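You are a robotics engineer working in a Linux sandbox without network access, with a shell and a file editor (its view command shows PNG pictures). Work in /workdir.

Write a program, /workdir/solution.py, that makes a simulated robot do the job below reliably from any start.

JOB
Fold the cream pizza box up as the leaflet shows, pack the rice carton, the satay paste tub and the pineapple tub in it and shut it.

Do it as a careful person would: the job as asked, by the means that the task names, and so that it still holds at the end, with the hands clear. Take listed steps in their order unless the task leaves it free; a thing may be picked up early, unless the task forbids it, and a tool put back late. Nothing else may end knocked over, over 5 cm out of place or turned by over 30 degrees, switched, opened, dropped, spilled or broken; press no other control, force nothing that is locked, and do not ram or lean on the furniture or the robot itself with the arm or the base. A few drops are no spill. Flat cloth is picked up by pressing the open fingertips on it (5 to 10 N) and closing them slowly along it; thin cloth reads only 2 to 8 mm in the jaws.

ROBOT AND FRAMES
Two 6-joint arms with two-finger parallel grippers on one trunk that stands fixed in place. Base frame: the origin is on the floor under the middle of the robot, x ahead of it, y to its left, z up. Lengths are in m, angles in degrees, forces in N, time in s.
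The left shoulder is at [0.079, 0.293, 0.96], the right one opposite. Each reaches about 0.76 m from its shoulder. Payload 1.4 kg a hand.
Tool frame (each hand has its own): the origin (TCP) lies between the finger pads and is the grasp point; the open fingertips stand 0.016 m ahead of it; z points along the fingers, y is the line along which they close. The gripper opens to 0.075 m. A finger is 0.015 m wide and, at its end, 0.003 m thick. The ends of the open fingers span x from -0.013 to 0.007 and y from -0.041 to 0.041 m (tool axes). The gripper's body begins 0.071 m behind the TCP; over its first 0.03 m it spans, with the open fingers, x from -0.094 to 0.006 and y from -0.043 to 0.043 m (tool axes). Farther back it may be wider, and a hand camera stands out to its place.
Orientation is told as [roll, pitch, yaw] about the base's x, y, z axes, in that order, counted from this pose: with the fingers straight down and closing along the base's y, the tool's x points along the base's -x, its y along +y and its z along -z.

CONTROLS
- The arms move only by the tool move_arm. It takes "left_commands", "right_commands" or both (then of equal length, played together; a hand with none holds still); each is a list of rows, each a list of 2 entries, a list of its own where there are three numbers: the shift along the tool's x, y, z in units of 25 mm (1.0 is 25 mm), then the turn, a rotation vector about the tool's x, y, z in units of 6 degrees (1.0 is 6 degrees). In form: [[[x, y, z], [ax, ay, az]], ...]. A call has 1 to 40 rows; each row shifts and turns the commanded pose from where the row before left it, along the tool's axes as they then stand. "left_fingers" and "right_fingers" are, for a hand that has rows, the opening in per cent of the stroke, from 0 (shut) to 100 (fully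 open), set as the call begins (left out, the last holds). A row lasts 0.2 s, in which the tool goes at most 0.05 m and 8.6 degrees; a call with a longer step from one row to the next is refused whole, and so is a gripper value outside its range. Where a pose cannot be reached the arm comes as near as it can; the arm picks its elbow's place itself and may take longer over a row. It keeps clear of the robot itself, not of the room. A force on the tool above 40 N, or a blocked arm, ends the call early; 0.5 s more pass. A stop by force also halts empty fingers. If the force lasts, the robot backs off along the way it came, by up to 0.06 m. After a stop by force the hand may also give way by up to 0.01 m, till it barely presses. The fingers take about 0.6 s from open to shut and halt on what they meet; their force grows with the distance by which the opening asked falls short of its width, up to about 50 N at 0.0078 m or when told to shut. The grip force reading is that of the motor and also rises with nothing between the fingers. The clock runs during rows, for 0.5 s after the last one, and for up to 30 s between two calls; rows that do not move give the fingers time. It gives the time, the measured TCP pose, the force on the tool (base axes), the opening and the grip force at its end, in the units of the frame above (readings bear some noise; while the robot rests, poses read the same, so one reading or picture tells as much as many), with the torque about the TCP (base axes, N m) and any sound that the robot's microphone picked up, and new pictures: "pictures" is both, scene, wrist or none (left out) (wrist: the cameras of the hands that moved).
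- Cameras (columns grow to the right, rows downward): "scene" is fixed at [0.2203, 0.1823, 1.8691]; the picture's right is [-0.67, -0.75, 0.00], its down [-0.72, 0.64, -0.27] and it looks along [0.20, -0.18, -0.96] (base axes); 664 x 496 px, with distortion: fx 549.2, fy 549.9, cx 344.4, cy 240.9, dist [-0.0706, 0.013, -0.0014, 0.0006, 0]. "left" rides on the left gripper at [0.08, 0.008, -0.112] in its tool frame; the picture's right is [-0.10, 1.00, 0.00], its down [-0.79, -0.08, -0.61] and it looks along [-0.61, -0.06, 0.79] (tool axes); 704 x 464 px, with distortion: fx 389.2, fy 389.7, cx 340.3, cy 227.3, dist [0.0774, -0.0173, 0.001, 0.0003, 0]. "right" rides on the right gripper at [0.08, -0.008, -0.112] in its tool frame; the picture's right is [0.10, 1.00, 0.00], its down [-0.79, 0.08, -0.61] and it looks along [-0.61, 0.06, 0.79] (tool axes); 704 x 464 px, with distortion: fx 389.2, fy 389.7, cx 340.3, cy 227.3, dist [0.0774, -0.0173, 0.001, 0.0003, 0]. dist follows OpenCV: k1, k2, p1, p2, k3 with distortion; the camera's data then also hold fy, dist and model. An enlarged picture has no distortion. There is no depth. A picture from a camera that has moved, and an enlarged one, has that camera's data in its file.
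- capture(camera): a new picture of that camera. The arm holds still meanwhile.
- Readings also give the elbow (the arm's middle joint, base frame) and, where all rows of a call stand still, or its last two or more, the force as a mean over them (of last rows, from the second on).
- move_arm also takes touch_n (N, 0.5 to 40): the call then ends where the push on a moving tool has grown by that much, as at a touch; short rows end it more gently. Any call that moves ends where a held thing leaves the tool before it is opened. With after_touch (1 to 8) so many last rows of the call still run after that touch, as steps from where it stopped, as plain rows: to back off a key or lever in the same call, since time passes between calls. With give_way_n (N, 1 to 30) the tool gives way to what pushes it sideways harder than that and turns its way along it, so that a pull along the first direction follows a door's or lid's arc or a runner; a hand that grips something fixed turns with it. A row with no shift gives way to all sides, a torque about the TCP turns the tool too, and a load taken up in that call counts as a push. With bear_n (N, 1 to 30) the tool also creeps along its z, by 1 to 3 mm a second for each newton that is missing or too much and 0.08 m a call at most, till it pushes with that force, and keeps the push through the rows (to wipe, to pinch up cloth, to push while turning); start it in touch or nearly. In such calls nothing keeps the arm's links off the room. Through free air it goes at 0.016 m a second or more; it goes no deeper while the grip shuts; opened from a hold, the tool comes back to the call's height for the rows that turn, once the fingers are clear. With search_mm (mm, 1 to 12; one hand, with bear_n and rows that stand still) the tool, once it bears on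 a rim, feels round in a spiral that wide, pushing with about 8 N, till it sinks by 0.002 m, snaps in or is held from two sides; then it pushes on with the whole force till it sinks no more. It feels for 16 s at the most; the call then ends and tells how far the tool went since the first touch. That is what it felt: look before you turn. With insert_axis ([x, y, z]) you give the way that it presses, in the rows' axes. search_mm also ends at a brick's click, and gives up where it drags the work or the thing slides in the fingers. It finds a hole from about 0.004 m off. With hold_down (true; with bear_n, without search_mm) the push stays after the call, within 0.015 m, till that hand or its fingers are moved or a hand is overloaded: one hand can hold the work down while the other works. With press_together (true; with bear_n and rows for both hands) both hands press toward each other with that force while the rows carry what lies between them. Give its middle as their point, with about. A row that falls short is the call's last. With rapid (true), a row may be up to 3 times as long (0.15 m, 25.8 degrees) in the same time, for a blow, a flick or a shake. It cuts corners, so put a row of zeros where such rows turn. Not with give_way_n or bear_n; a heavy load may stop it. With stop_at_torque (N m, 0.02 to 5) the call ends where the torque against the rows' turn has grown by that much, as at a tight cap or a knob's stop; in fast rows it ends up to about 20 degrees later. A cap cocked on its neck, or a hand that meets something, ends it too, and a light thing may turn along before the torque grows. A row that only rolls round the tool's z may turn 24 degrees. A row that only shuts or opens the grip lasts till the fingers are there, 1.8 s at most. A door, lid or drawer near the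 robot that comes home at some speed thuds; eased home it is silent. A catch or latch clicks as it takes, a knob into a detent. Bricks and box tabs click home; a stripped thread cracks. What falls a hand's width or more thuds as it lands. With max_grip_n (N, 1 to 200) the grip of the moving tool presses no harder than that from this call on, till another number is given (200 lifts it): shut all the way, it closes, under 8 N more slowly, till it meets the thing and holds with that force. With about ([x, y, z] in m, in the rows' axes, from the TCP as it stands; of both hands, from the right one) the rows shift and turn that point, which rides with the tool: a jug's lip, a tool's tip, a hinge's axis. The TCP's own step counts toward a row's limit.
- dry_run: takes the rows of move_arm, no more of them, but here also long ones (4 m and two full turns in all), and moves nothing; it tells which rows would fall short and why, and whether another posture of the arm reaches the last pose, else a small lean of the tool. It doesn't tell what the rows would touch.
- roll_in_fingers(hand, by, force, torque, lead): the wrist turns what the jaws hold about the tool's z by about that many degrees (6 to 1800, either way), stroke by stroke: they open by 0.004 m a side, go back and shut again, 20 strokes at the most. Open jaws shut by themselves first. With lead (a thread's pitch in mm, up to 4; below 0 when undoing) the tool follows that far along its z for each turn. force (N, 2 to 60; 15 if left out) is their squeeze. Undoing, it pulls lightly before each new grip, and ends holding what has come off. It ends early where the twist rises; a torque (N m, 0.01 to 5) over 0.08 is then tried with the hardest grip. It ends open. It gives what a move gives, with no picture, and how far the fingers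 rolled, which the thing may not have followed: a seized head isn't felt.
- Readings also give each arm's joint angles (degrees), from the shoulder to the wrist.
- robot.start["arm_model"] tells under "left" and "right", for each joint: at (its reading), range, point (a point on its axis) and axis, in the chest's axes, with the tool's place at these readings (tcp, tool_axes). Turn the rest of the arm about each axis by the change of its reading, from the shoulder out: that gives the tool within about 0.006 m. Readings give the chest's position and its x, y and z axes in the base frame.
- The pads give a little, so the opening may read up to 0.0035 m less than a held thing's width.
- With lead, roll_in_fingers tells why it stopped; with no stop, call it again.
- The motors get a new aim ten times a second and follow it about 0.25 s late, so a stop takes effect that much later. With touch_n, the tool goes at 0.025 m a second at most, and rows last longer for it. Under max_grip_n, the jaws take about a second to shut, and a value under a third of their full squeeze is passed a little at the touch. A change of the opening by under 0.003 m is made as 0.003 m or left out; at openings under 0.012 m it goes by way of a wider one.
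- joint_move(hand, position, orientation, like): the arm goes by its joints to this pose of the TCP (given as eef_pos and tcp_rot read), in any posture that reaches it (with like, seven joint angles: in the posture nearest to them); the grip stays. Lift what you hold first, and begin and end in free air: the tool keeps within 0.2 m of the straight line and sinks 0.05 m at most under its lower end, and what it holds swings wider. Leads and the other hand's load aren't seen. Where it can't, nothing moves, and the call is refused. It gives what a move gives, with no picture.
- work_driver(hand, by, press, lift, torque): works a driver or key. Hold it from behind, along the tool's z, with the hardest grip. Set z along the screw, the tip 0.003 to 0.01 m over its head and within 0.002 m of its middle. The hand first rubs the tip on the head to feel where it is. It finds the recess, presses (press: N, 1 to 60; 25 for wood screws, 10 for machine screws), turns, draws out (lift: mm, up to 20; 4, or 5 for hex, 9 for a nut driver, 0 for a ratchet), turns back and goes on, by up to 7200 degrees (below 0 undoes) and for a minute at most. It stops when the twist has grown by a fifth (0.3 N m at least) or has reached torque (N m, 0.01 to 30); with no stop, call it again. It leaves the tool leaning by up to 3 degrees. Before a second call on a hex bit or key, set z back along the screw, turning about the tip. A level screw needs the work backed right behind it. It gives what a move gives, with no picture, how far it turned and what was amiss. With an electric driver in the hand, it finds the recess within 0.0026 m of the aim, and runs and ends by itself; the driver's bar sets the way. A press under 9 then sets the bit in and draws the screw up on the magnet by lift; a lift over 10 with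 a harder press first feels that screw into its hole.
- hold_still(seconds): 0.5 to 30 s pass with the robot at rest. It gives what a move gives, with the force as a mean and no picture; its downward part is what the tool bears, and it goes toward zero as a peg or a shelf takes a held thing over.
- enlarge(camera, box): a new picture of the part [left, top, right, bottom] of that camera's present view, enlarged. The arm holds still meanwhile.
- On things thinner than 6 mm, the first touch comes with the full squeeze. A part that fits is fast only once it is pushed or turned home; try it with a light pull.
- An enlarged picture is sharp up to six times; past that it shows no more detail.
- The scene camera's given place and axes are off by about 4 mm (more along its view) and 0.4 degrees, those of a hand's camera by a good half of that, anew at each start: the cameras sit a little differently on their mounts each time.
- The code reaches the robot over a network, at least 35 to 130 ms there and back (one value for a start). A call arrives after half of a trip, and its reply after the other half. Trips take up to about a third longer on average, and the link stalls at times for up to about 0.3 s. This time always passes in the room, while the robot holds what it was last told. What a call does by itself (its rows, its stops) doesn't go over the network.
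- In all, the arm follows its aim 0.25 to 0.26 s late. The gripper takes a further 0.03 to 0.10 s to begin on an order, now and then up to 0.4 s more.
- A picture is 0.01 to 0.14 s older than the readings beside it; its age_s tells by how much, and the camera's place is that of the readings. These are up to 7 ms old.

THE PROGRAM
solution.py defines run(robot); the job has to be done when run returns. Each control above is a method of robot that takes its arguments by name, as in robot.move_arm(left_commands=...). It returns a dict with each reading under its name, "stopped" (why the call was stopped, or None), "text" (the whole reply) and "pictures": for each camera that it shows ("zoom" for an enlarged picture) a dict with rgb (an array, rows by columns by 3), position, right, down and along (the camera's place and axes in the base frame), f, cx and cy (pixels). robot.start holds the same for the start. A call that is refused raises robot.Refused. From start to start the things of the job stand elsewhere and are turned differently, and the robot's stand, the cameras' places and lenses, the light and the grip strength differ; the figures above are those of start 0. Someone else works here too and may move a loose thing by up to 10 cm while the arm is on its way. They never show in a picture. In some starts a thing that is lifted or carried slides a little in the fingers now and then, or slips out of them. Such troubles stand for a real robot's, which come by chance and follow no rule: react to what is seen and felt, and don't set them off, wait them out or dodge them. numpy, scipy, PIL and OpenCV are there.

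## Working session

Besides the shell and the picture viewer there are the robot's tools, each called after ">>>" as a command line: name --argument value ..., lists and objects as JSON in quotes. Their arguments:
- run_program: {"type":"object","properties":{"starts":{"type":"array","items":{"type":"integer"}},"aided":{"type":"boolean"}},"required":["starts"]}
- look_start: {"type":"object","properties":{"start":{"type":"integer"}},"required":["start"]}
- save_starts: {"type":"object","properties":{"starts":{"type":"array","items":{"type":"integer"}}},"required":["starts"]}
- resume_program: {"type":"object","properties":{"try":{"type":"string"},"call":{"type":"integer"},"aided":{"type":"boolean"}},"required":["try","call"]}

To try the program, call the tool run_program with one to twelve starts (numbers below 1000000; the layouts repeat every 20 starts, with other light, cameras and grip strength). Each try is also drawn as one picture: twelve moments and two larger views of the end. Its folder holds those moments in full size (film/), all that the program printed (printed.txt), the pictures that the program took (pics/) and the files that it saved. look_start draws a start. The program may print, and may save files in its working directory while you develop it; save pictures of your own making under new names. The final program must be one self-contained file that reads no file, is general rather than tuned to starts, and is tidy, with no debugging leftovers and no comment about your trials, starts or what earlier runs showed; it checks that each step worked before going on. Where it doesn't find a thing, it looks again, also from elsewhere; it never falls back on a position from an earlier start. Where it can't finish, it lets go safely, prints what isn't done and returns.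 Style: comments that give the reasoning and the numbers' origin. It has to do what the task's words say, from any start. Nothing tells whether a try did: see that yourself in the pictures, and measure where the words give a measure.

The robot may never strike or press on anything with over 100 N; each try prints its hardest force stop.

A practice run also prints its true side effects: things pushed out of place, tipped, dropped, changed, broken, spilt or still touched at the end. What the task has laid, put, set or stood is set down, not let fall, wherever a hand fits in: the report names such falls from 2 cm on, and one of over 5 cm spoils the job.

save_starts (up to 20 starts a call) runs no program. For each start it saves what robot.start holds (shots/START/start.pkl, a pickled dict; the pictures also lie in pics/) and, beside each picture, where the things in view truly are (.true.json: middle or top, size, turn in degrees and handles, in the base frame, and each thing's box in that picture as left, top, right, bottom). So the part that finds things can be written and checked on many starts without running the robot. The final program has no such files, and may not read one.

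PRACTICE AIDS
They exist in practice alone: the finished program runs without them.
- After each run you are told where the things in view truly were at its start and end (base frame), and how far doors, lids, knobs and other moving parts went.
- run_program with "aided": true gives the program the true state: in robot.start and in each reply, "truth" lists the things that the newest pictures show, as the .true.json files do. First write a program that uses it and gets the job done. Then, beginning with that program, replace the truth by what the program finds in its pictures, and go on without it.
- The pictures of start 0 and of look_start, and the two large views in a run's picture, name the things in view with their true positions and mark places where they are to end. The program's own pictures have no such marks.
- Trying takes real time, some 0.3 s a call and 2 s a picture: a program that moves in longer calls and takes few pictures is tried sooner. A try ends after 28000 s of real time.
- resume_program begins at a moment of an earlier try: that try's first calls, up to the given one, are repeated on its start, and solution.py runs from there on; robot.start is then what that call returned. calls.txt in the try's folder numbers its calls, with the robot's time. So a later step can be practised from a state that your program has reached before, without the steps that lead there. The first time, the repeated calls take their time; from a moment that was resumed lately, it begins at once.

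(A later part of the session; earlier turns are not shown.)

View /workdir/v/g.png

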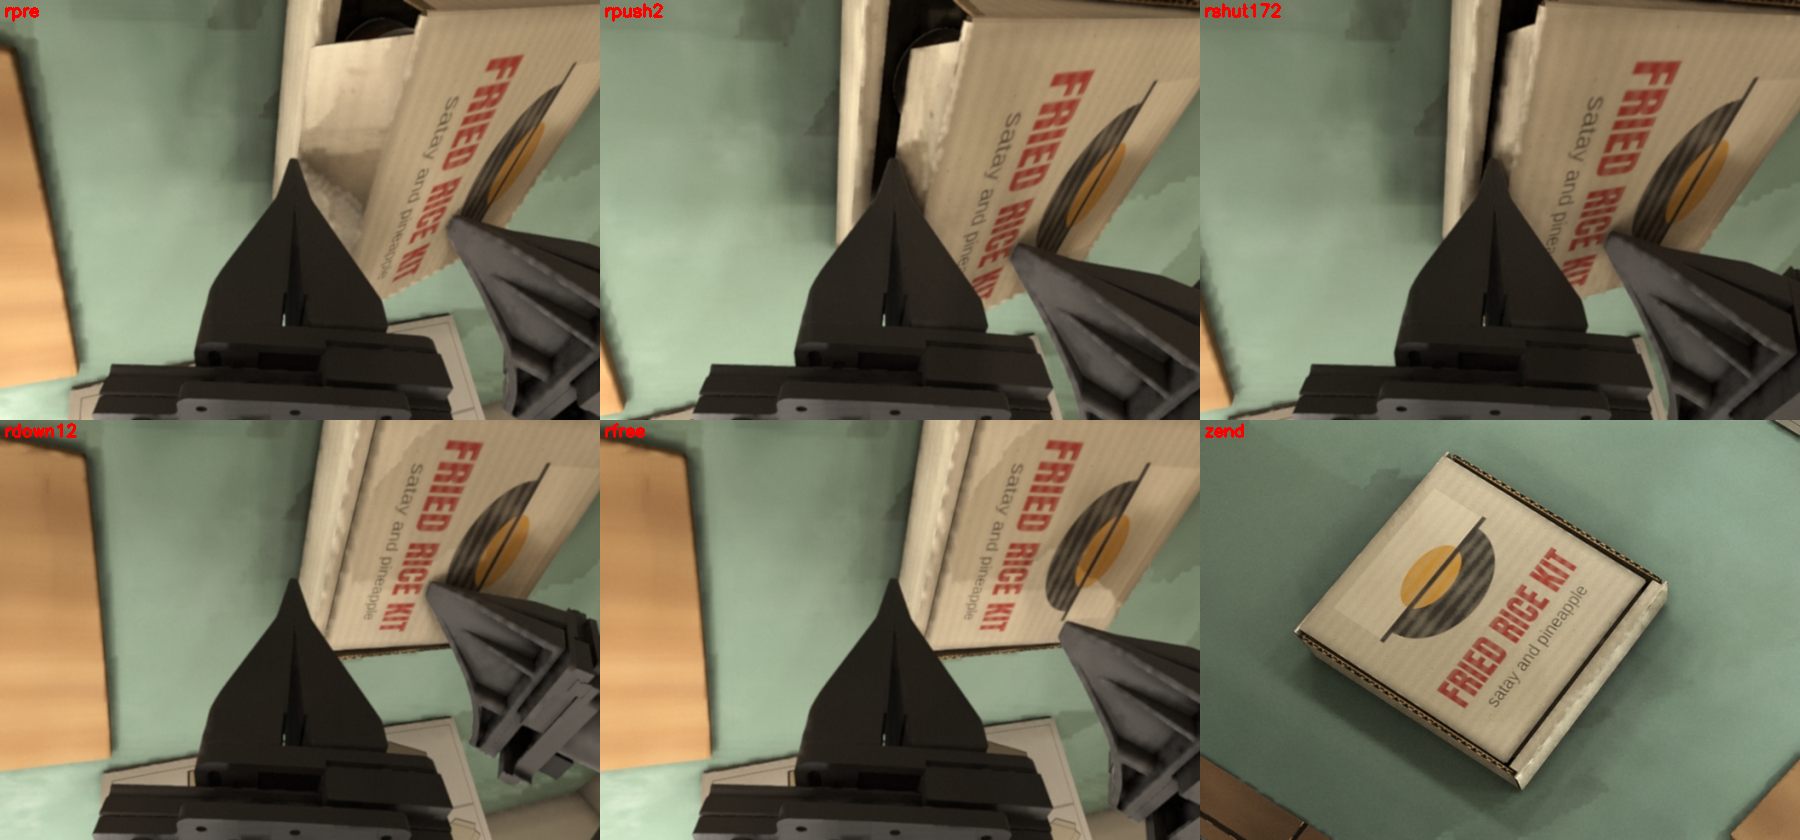

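```bash
cd /workdir; ls; ls dev; wc -l dev/*.py; cat dev/mk
```

```text
__pycache__
dev
pics
runs
shots
solution.py
start0
v
L.py
arm.py
at
base.py
call
caps.pkl
caps.py
chk.py
cmd.py
dump.py
e1.py
e10.py
e11.py
e12.py
e13.py
e14.py
e15.py
e16.py
e17.py
e18.py
e19.py
e2.py
e20.py
e21.py
e22.py
e23.py
e24.py
e25.py
e26.py
e27.py
e28.py
e29.py
e3.py
e30.py
e31.py
e4.py
e5.py
e6.py
e7.py
e8.py
e9.py
exe.py
kin.py
lg
lidp.py
mk
model.py
mont.py
plan.py
pnp.py
rect.py
rect2.py
top.py
vk.py
    3 dev/L.py
   62 dev/arm.py
  101 dev/base.py
   10 dev/caps.py
   55 dev/chk.py
    1 dev/cmd.py
    7 dev/dump.py
   15 dev/e1.py
   15 dev/e10.py
   20 dev/e11.py
   17 dev/e12.py
   30 dev/e13.py
   23 dev/e14.py
   12 dev/e15.py
   23 dev/e16.py
   32 dev/e17.py
   32 dev/e18.py
    3 dev/e19.py
   28 dev/e2.py
    6 dev/e20.py
    4 dev/e21.py
    5 dev/e22.py
    5 dev/e23.py
    5 dev/e24.py
    3 dev/e25.py
    7 dev/e26.py
    4 dev/e27.py
   10 dev/e28.py
    7 dev/e29.py
   36 dev/e3.py
   15 dev/e30.py
    3 dev/e31.py
   19 dev/e4.py
   19 dev/e5.py
   21 dev/e6.py
   18 dev/e7.py
   27 dev/e8.py
   17 dev/e9.py
   93 dev/exe.py
   42 dev/kin.py
  171 dev/lidp.py
   52 dev/model.py
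   11 dev/mont.py
  157 dev/plan.py
   49 dev/pnp.py
   21 dev/rect.py
   21 dev/rect2.py
   12 dev/top.py
   86 dev/vk.py
 1435 total
#!/bin/bash
cd /workdir; cat dev/base.py dev/kin.py dev/vk.py dev/model.py dev/pnp.py dev/arm.py dev/plan.py dev/exe.py dev/lidp.py dev/cmd.py dev/$1.py > solution.py; python3 -m py_compile solution.py
```

```bash
cd /workdir/dev; cat base.py kin.py vk.py
```

```text
import numpy as np, cv2, pickle
from scipy.spatial.transform import Rotation as Rot
np.set_printoptions(precision=4,suppress=True,linewidth=200)
R0=np.diag([-1.,1,-1])
def rpy(r,p,y): return Rot.from_euler('xyz',[r,p,y],degrees=True).as_matrix()@R0
def to_rpy(R): return Rot.from_matrix(R@R0).as_euler('xyz',degrees=True)
def rv(axis,deg): 
    a=np.array(axis,float); return Rot.from_rotvec(a/np.linalg.norm(a)*np.radians(deg)).as_matrix()
def ang(A,B): return np.degrees(Rot.from_matrix(A.T@B).magnitude())
A=np.array
import builtins
def print(*a):
    with open('log.txt','a') as f: builtins.print(*a,file=f)
class Bot:
    def __init__(s,robot,cmd=None):
        s.r=robot; s.last=robot.start; s.n=0; s.T={}
        s.cmd=cmd or {h:s.pose(h) for h in ('left','right')}
        s.note(robot.start)
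    def note(s,r):
        t=r.get('truth')
        if t:
            if isinstance(t,dict): t=t['things']
            s.new=[]
            for x in t:
                n=x['name'].replace('cream pizza ','');n=n.replace('box ','') if n!='box' else n
                s.T[n]=x; s.new.append(n)
    def extra(s):
        for l in s.last['text'].split('\n'):
            if not l.startswith(('t:','left_','right_','chest','left joints allow','right joints allow')): print('   >>',l)
    def pose(s,h): return A(s.last[h+'_eef_pos']),rpy(*s.last[h+'_tcp_rot'])
    def rows(s,h,way):
        p,R=s.cmd[h]; out=[]
        for q,Q in way:
            out.append([list(R.T@(q-p)/0.025),list(np.degrees(Rot.from_matrix(R.T@Q).as_rotvec())/6)]); p,R=q,Q
        return out
    def line(s,a,b,step=0.03,dang=7,n=None):
        (p,R),(q,Q)=a,b
        n=n or max(1,int(np.ceil(max(np.linalg.norm(q-p)/step,ang(R,Q)/dang))))
        w=Rot.from_matrix(R.T@Q).as_rotvec()
        return [(p+(q-p)*k/n,R@Rot.from_rotvec(w*k/n).as_matrix()) for k in range(1,n+1)]
    def play(s,ways,fingers={},**kw):
        if len(ways)==1:
            for h,w in ways.items(): ways={h:[x for a,c in zip([s.cmd[h]]+w,w) for x in s.line(a,c,0.048,8.3)]}
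        n=max(len(w) for w in ways.values())
        ways={h:w+[w[-1]]*(n-len(w)) for h,w in ways.items()}
        for i in range(0,n,40):
            a={h+'_commands':s.rows(h,w[i:i+40]) for h,w in ways.items()}
            for h,f in fingers.items(): a[h+'_fingers']=f
            k=dict(kw)
            if i+40<n: k.pop('pictures',None)
            s.last=s.r.move_arm(**a,**k); s.note(s.last); s.extra()
            for h,w in ways.items(): s.cmd[h]=w[i:i+40][-1]
            with open('data.pkl','ab') as fo: pickle.dump((dict(s.cmd),{k:v for k,v in s.last.items() if k not in ('pictures','truth','text')}),fo)
            if s.last['stopped']:
                print('STOP',s.last['stopped'])
                for h in ways: s.cmd[h]=s.pose(h)
                break
        return s.last
    def go(s,h,p,R=None,f=None,step=0.03,**kw):
        R=s.cmd[h][1] if R is None else R
        return s.play({h:s.line(s.cmd[h],(A(p,float),R),step)},{} if f is None else {h:f},**kw)
    def show(s,h,tag=''):
        p,R=s.pose(h); c,C=s.cmd[h]
        print(tag,h,'t',s.last['t'],'pos',p,'err mm',np.round((p-c)*1000,1),'rot',np.round(np.degrees(Rot.from_matrix(R@C.T).as_rotvec()),1),'F',s.last[h+'_ft_force'],'gap',s.last[h+'_finger_gap'])
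    def save(s,name,pic):
        cv2.imwrite(name+'.png',pic['rgb'][...,::-1]); pickle.dump(pic,open(name+'.pkl','wb'))
    def snap(s,cam,name=None):
        r=s.r.capture(camera=cam); s.note(r); pic=r['pictures'][cam]
        if name: s.save(name,pic)
        return pic
    def zoom(s,P,rad,name=None,cam='scene'):
        c=s.r.start['pictures'][cam] if cam=='scene' and 'scene' in s.r.start['pictures'] else s.snap(cam)
        uv=project(c,A([P],float))[0]; d=np.linalg.norm(A(P)-c['position']); w=rad*c['f']/d; H,W=c['rgb'].shape[:2]
        b=[max(0,uv[0]-w*W/H),max(0,uv[1]-w),min(W,uv[0]+w*W/H),min(H,uv[1]+w)]
        r=s.r.enlarge(camera=cam,box=[int(x) for x in b]); s.note(r); pic=r['pictures']['zoom']
        if name: s.save(name,pic)
        return pic
    def crop(s,cam,box,name):
        r=s.r.enlarge(camera=cam,box=box); s.note(r); s.save(name,r['pictures']['zoom'])
    def angles(s,tag=''):
        b=s.T['box']
        print(tag,'box',b['centre'],b['yaw'],b['tilt'],' '.join(f"{''.join(w[0] for w in k.split()).upper()}={v['now']:.0f}" for k,v in s.T.items() if 'now' in v and k in s.new and abs(v['now'])>0.6),'| unseen',','.join(''.join(w[0] for w in k.split()).upper() for k,v in s.T.items() if ('now' in v or k=='box') and k not in s.new))
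def project(c,P):
    X=(P-c['position'])@A([c['right'],c['down'],c['along']]).T
    x,y=X[...,0]/X[...,2],X[...,1]/X[...,2]
    if 'dist' in c:
        k1,k2,p1,p2,k3=c['dist']; r=x*x+y*y; g=1+k1*r+k2*r*r+k3*r**3
        x,y=x*g+2*p1*x*y+p2*(r+2*x*x),y*g+p1*(r+2*y*y)+2*p2*x*y
    return np.stack([c['f']*x+c['cx'],c.get('fy',c['f'])*y+c['cy']],-1)
def unit(v): v=A(v,float); return v/np.linalg.norm(v)
def tool(z,xh):
    z=unit(z); x=unit(A(xh,float)-z*(z@A(xh,float))); return np.stack([x,np.cross(z,x),z],1)
UP=A([0,0,1.])
class Frame:
    def __init__(s,c,yaw):
        s.c=A([c[0],c[1],0.74]); s.R=rv(UP,yaw); s.ex,s.ey=s.R[:,0],s.R[:,1]; s.yaw=yaw
    def P(s,x,y,z=0): return s.c+s.R@A([x,y,z])/1000
    def inv(s,p): return np.round(s.R.T@(p-s.c)*1000,1)
def sind(a): return np.sin(np.radians(a))
def cosd(a): return np.cos(np.radians(a))
def at(P,R,tip): return P-R@A(tip)
def fk_model(m,q):
    """Frames by the start's arm model; returns TCP, R (base frame, chest at z .96)."""
    R=np.eye(3); t=np.zeros(3)
    for i in range(7):
        ax=A(m['axis'][i])
        if not ax.any(): continue
        Q=rv(ax,q[i]-m['at'][i]); p=A(m['point'][i])
        t=t+R@(p-Q@p); R=R@Q
    return R@A(m['tcp'])+t+A([0,0,.96]),R@A(m['tool_axes']).T
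L1,L2,L3,L4,OFF=0.264,0.2522,0.074,0.1665,0.0437
def ik(h,p,R):
    """joint angles (6) as the robot reads them, margin (deg, m), and link points"""
    sg=1 if h=='left' else -1
    B=A([0.06,0.3*sg,0.96]); W=p-OFF*R[:,0]-L4*R[:,2]
    az=np.arctan2(W[1]-B[1],W[0]-B[0]); r=A([np.cos(az),np.sin(az),0]); n=A([-r[1],r[0],0]); z=R[:,2]
    side=np.arcsin(np.clip(z@n,-1,1)); pit=np.arctan2(z@r,-z[2])   # pit: 0 down, + outward
    u=np.sin(pit)*r+A([0,0,-np.cos(pit)]); a5=np.cos(pit)*r+A([0,0,np.sin(pit)])
    J4=W-L3*u; S=B+0.02*r; d=J4-S; dr,dz=d@r,d[2]; D=np.hypot(dr,dz)
    reach=L1+L2-D; Dc=min(D,L1+L2-1e-6)
    al=np.arccos(np.clip((L1*L1+Dc*Dc-L2*L2)/(2*L1*Dc),-1,1)); q2=np.pi/2-np.arctan2(dz,dr)-al
    E=S+L1*(np.sin(q2)*r+A([0,0,np.cos(q2)])); f=J4-E; fa=np.arctan2(f@r,f[2])
    q3=np.degrees(fa-q2)+13.76; q4=180-np.degrees(pit)-np.degrees(q2)-q3
    q6=np.degrees(np.arctan2(np.cross(-a5,R[:,0])@(-z),-a5@R[:,0]))
    q=A([-sg*np.degrees(az),np.degrees(q2),q3,q4,90+sg*np.degrees(side),sg*q6])
    lo=A([-148,-88,2,-88,2,-118]); hi=A([173,118,175,88,178,118])
    return q,min((q-lo).min(),(hi-q).min()),reach,(S,E,J4,W)
def fk(h,q):
    """TCP pose and Jacobian (about the TCP) for six joint readings."""
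    sg=1 if h=='left' else -1
    B=A([0.06,0.3*sg,0.96]); az=-sg*q[0]; r=A([cosd(az),sind(az),0]); n=A([-r[1],r[0],0])
    S=B+0.02*r; E=S+L1*(sind(q[1])*r+cosd(q[1])*UP); fa=q[1]+q[2]-13.76
    J4=E+L2*(sind(fa)*r+cosd(fa)*UP); pit=180-q[1]-q[2]-q[3]
    u=sind(pit)*r-cosd(pit)*UP; a5=cosd(pit)*r+sind(pit)*UP; W=J4+L3*u
    side=sg*(q[4]-90); z=cosd(side)*u+sind(side)*n
    x=rv(-z,sg*q[5])@(-a5); R=np.stack([x,np.cross(z,x),z],1); p=W+OFF*x+L4*z
    J=A([np.r_[np.cross(a,p-o),a] for a,o in ((-sg*UP,B),(n,S),(n,E),(n,J4),(sg*a5,W),(-sg*z,W))]).T
    return p,R,J
KQ=A([80,80,80,10,10,10.])
def pushing(h,p,R,f,at=(0,0,0)):
    """command that makes the tool, resting at (p,R), push with f at the tool point at"""
    q=ik(h,p,R)[0]; J=fk(h,q)[2]
    return fk(h,q+np.degrees(J.T@np.r_[f,np.cross(R@A(at),f)]/KQ))[:2]
# vectorised kinematics, clearance
def dot(a,b): return (a*b).sum(-1)
def col(a): return A(a)[...,None]
def mv(R,v): return np.einsum('...ij,...j->...i',R,A(v,float))
SG={'left':1,'right':-1}; OTHER={'left':'right','right':'left'}
QLO,QHI=A([-148,-88,2,-88,2,-118]),A([173,118,175,88,178,118])
def vik(h,p,R):
    sg=SG[h]; B=A([0.06,0.3*sg,0.96]); x,z=R[...,0],R[...,2]; W=p-OFF*x-L4*z
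    az=np.arctan2(W[...,1]-B[1],W[...,0]-B[0]); r=np.stack([np.cos(az),np.sin(az),0*az],-1); n=np.cross(UP,r)
    side=np.arcsin(np.clip(dot(z,n),-1,1)); pit=np.arctan2(dot(z,r),-z[...,2])
    u=col(np.sin(pit))*r-col(np.cos(pit))*UP; a5=col(np.cos(pit))*r+col(np.sin(pit))*UP
    d=W-L3*u-B-0.02*r; dr,dz=dot(d,r),d[...,2]; D=np.hypot(dr,dz); reach=L1+L2-D; D=np.minimum(D,L1+L2-1e-6)
    al=np.arccos(np.clip((L1*L1+D*D-L2*L2)/(2*L1*D),-1,1)); q2=np.pi/2-np.arctan2(dz,dr)-al
    fa=np.arctan2(dr-L1*np.sin(q2),dz-L1*np.cos(q2))%(2*np.pi); q3=fa-q2+np.radians(13.76)
    q6=np.arctan2(dot(np.cross(a5,x),z),-dot(a5,x))
    q=np.degrees(np.stack([-sg*az,q2,q3,np.pi-pit-q2-q3,np.pi/2+sg*side,sg*q6],-1))
    return q,np.minimum(np.minimum(q-QLO,QHI-q).min(-1),reach*400)
def vfk(h,q):
    """link frames [(origin, axes)] x4 and the Jacobian"""
    sg=SG[h]; B=A([0.06,0.3*sg,0.96]); q=A(q,float); az=-sg*q[...,0]; r=np.stack([cosd(az),sind(az),0*az],-1); n=np.cross(UP,r)
    way=lambda a:col(sind(a))*r+col(cosd(a))*UP
    S=B+0.02*r; E=S+L1*way(q[...,1]); f=way(q[...,1]+q[...,2]-13.76); J4=E+L2*f
    u=way(q[...,1:4].sum(-1)); a5=np.cross(u,n); W=J4+L3*u
    side=sg*(q[...,4]-90); z=col(cosd(side))*u+col(sind(side))*n; t=sg*q[...,5]
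    x=-col(cosd(t))*a5+col(sind(t))*np.cross(z,a5); p=W+OFF*x+L4*z
    fr=lambda x,z:np.stack([x,np.cross(z,x),z],-1)
    J=np.stack([np.concatenate([np.cross(a,p-o),a+0*p],-1) for a,o in ((-sg*UP,B),(n,S),(n,E),(n,J4),(sg*a5,W),(-sg*z,W))],-1)
    return [(J4,fr(np.cross(n,f),f)),(W,fr(-a5,u)),(W,fr(-a5,z)),(p,fr(x,z))],J
def loaded(h,q,f,tip):
    L,J=vfk(h,q); f=A(f,float)+0*L[3][0]
    return q+np.degrees(np.einsum('...ij,...i->...j',J,np.concatenate([f,np.cross(mv(L[3][1],tip),f)],-1))/KQ)
CAPS=[(0,0,[-35,-35,-250],[-15,7,-35],35),(0,0,[0,-9,9],[-5,11,7],39),(1,0,[-5,21,-54],[-15,-9,-24],28),(1,0,[-72,0,-1],[8,0,-2],33),(2,0,[0,0,0],[0,0,60],30),
 (3,0,[-91,-46,-83],[-91,46,-83],3),(3,0,[-44,-44,-96],[-44,44,-96],3),(3,0,[-4,-45,-77],[-4,45,-77],3),(3,0,[-91,-46,-83],[-4,-45,-77],3),(3,0,[-91,46,-83],[-4,45,-77],3),(3,0,[-21,0,-134],[79,0,-118],6),(3,0,[86,0,-110],[97,0,-124],12)]
for s in (-1,1): CAPS+=[(3,s,[8,2*s,18],[-3,16*s,-48],2),(3,s,[-3,4*s,14],[-88,11*s,-48],2),(3,s,[13,29*s,-43],[-96,24*s,-53],2),(3,s,[0,3*s,14],[-96,24*s,-53],2),(3,s,[5,3*s,14],[10,27*s,-45],2)]
_CL=A([c[0] for c in CAPS]); _CS=A([c[1] for c in CAPS]); _CP=A([[c[2],c[3]] for c in CAPS])/1000.; _CR=A([c[4] for c in CAPS])/1000.
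def vcaps(h,q,g):
    L,_=vfk(h,q); O=np.stack([l[0] for l in L],-2)[...,_CL,:]; Q=np.stack([l[1] for l in L],-3)[...,_CL,:,:]; P=_CP.copy(); P[:,:,1]+=(_CS*g/2)[:,None]
    return (np.einsum('...cij,ckj->...cki',Q,P)+O[...,None,:]).astype(np.float32)
def segdist(a0,a1,b0,b1):
    d1,d2,r=a1-a0,b1-b0,a0-b0
    a,e,f,c,b=dot(d1,d1)+1e-12,dot(d2,d2)+1e-12,dot(d2,r),dot(d1,r),dot(d1,d2)
    s=np.clip((b*f-c*e)/(a*e-b*b+1e-14),0,1); t=np.clip((b*s+f)/e,0,1); s=np.clip((b*t-c)/a,0,1)
    return np.linalg.norm(r+d1*s[...,None]-d2*t[...,None],axis=-1)
def vapart(a,b):
    return (segdist(a[...,:,None,0,:],a[...,:,None,1,:],b[...,None,:,0,:],b[...,None,:,1,:])-_CR[:,None]-_CR[None]).min((-1,-2))
def hands(F,leans,towards,spins):
    g=A([(l,t,s) for l in leans for t in (towards if l else towards[:1]) for s in spins],float)
    d=lambda a:np.stack([cosd(a),sind(a),0*a],-1)@F.R.T; c=d(g[:,2])
    return g,Rot.from_rotvec(np.cross(UP,d(g[:,1]))*col(g[:,0]),degrees=True).as_matrix()@np.stack([c,np.cross(-UP,c),-UP+0*c],-1)
LOWPTS=A([(-94,y,-36) for y in (-24,24)]+[(7,y,-48) for y in (-26,26)]+[(x,y,-60) for x in (-94,6) for y in (-43,43)]+[(100,y,z) for y in (-21,21) for z in (-105,-135)])/1000
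def pick_holder(h,P,N,ways,gap,F,want=.02,verbose=True,pts=None):
    """orientation for a finger that presses at P with N while the other hand goes along ways"""
    g,R=hands(F,(0,10,20,30,40,50),range(0,360,20),range(0,360,20)); p=P-mv(R,[0,0,.016]); q,m=vik(h,p,R)
    ok=(m>6)&((p[:,2,None]+R[:,2]@LOWPTS.T).min(1)>.755)
    g,R,p,q=g[ok],R[ok],p[ok],q[ok]; qc=loaded(h,q,[0,0,-N],[0,0,.016]); off=np.linalg.norm(vfk(h,qc)[0][3][0]-p,axis=1)
    o=OTHER[h]; qs=[]
    for w in ways:
        qw,mw=vik(o,w[0],w[1]); qs.append(qw)
        if len(w)>2: qs.append(loaded(o,qw,w[2],w[3]))
    cw=vcaps(o,A(qs),gap); best=None
    for i in np.argsort(off):
        if np.minimum(qc[i]-QLO,QHI-qc[i]).min()<2 or body_gap(h,vcaps(h,A([q[i],qc[i]]),0)).min()<0: continue
        if pts is not None and hand_gap(p[i],R[i],0,pts)<.006: continue
        d=vapart(vcaps(h,A([q[i],qc[i]]),0)[:,None],cw[None]).min()
        if best is None or d>best[0]: best=d,i
        if d>want: break
    d,i=best
    if verbose: print('holder',g[i],'clear',round(d*1000),'off',round(off[i]*1000))
    return R[i]
def body_gap(h,C):
    P=C[...,3:,:,:]; r=_CR[3:,None]
    plate=np.hypot(np.maximum(P[...,0]-.163,0),np.maximum(P[...,2]-.865,0))-r
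    post=np.hypot(np.maximum(np.hypot(P[...,0]-.06,abs(P[...,1])-.3)-.125,0),np.maximum(P[...,2]-1.0,0))-r
    return np.minimum(plate,post).min((-1,-2))
from scipy.spatial import ConvexHull
def _planes(v):
    e=ConvexHull(A(v,float)/1000).equations; return np.unique(e.round(6),axis=0).astype(np.float32)
def _box(x,y,z): return [(a,b,c) for a in x for b in y for c in z]
FINGER=[(6,0,16),(-6,0,16),(6,3,16),(-6,3,16),(7,0,-52),(7,25,-52),(-94,0,-35),(-94,0,-52),(-94,20,-35),(-94,25,-52)]
_FING=_planes(FINGER); _REST=[_planes(_box((-94,6),(-43,43),(-55,-101))),_planes(_box((-76,-12),(-32,32),(-101,-200))),_planes(_box((68,102),(-22,22),(-100,-138))),_planes(_box((-20,70),(-9,9),(-114,-142)))]
def hand_gap(p,R,gap,pts,skip=None):
    """least distance of the points to the hand, for each pose"""
    X=np.einsum('...ji,...mj->...mi',R,pts-p[...,None,:]).astype(np.float32); d=lambda E,X:(X@E[:,:3].T+E[:,3]).max(-1)
    Y=X.copy(); Y[...,1]=abs(Y[...,1])-gap/2; f=d(_FING,Y)
    if skip is not None: f=np.where(np.linalg.norm(X-A(skip[0],np.float32),axis=-1)<skip[1],1,f)
    return np.min([f]+[d(E,X) for E in _REST],0).min(-1)
```

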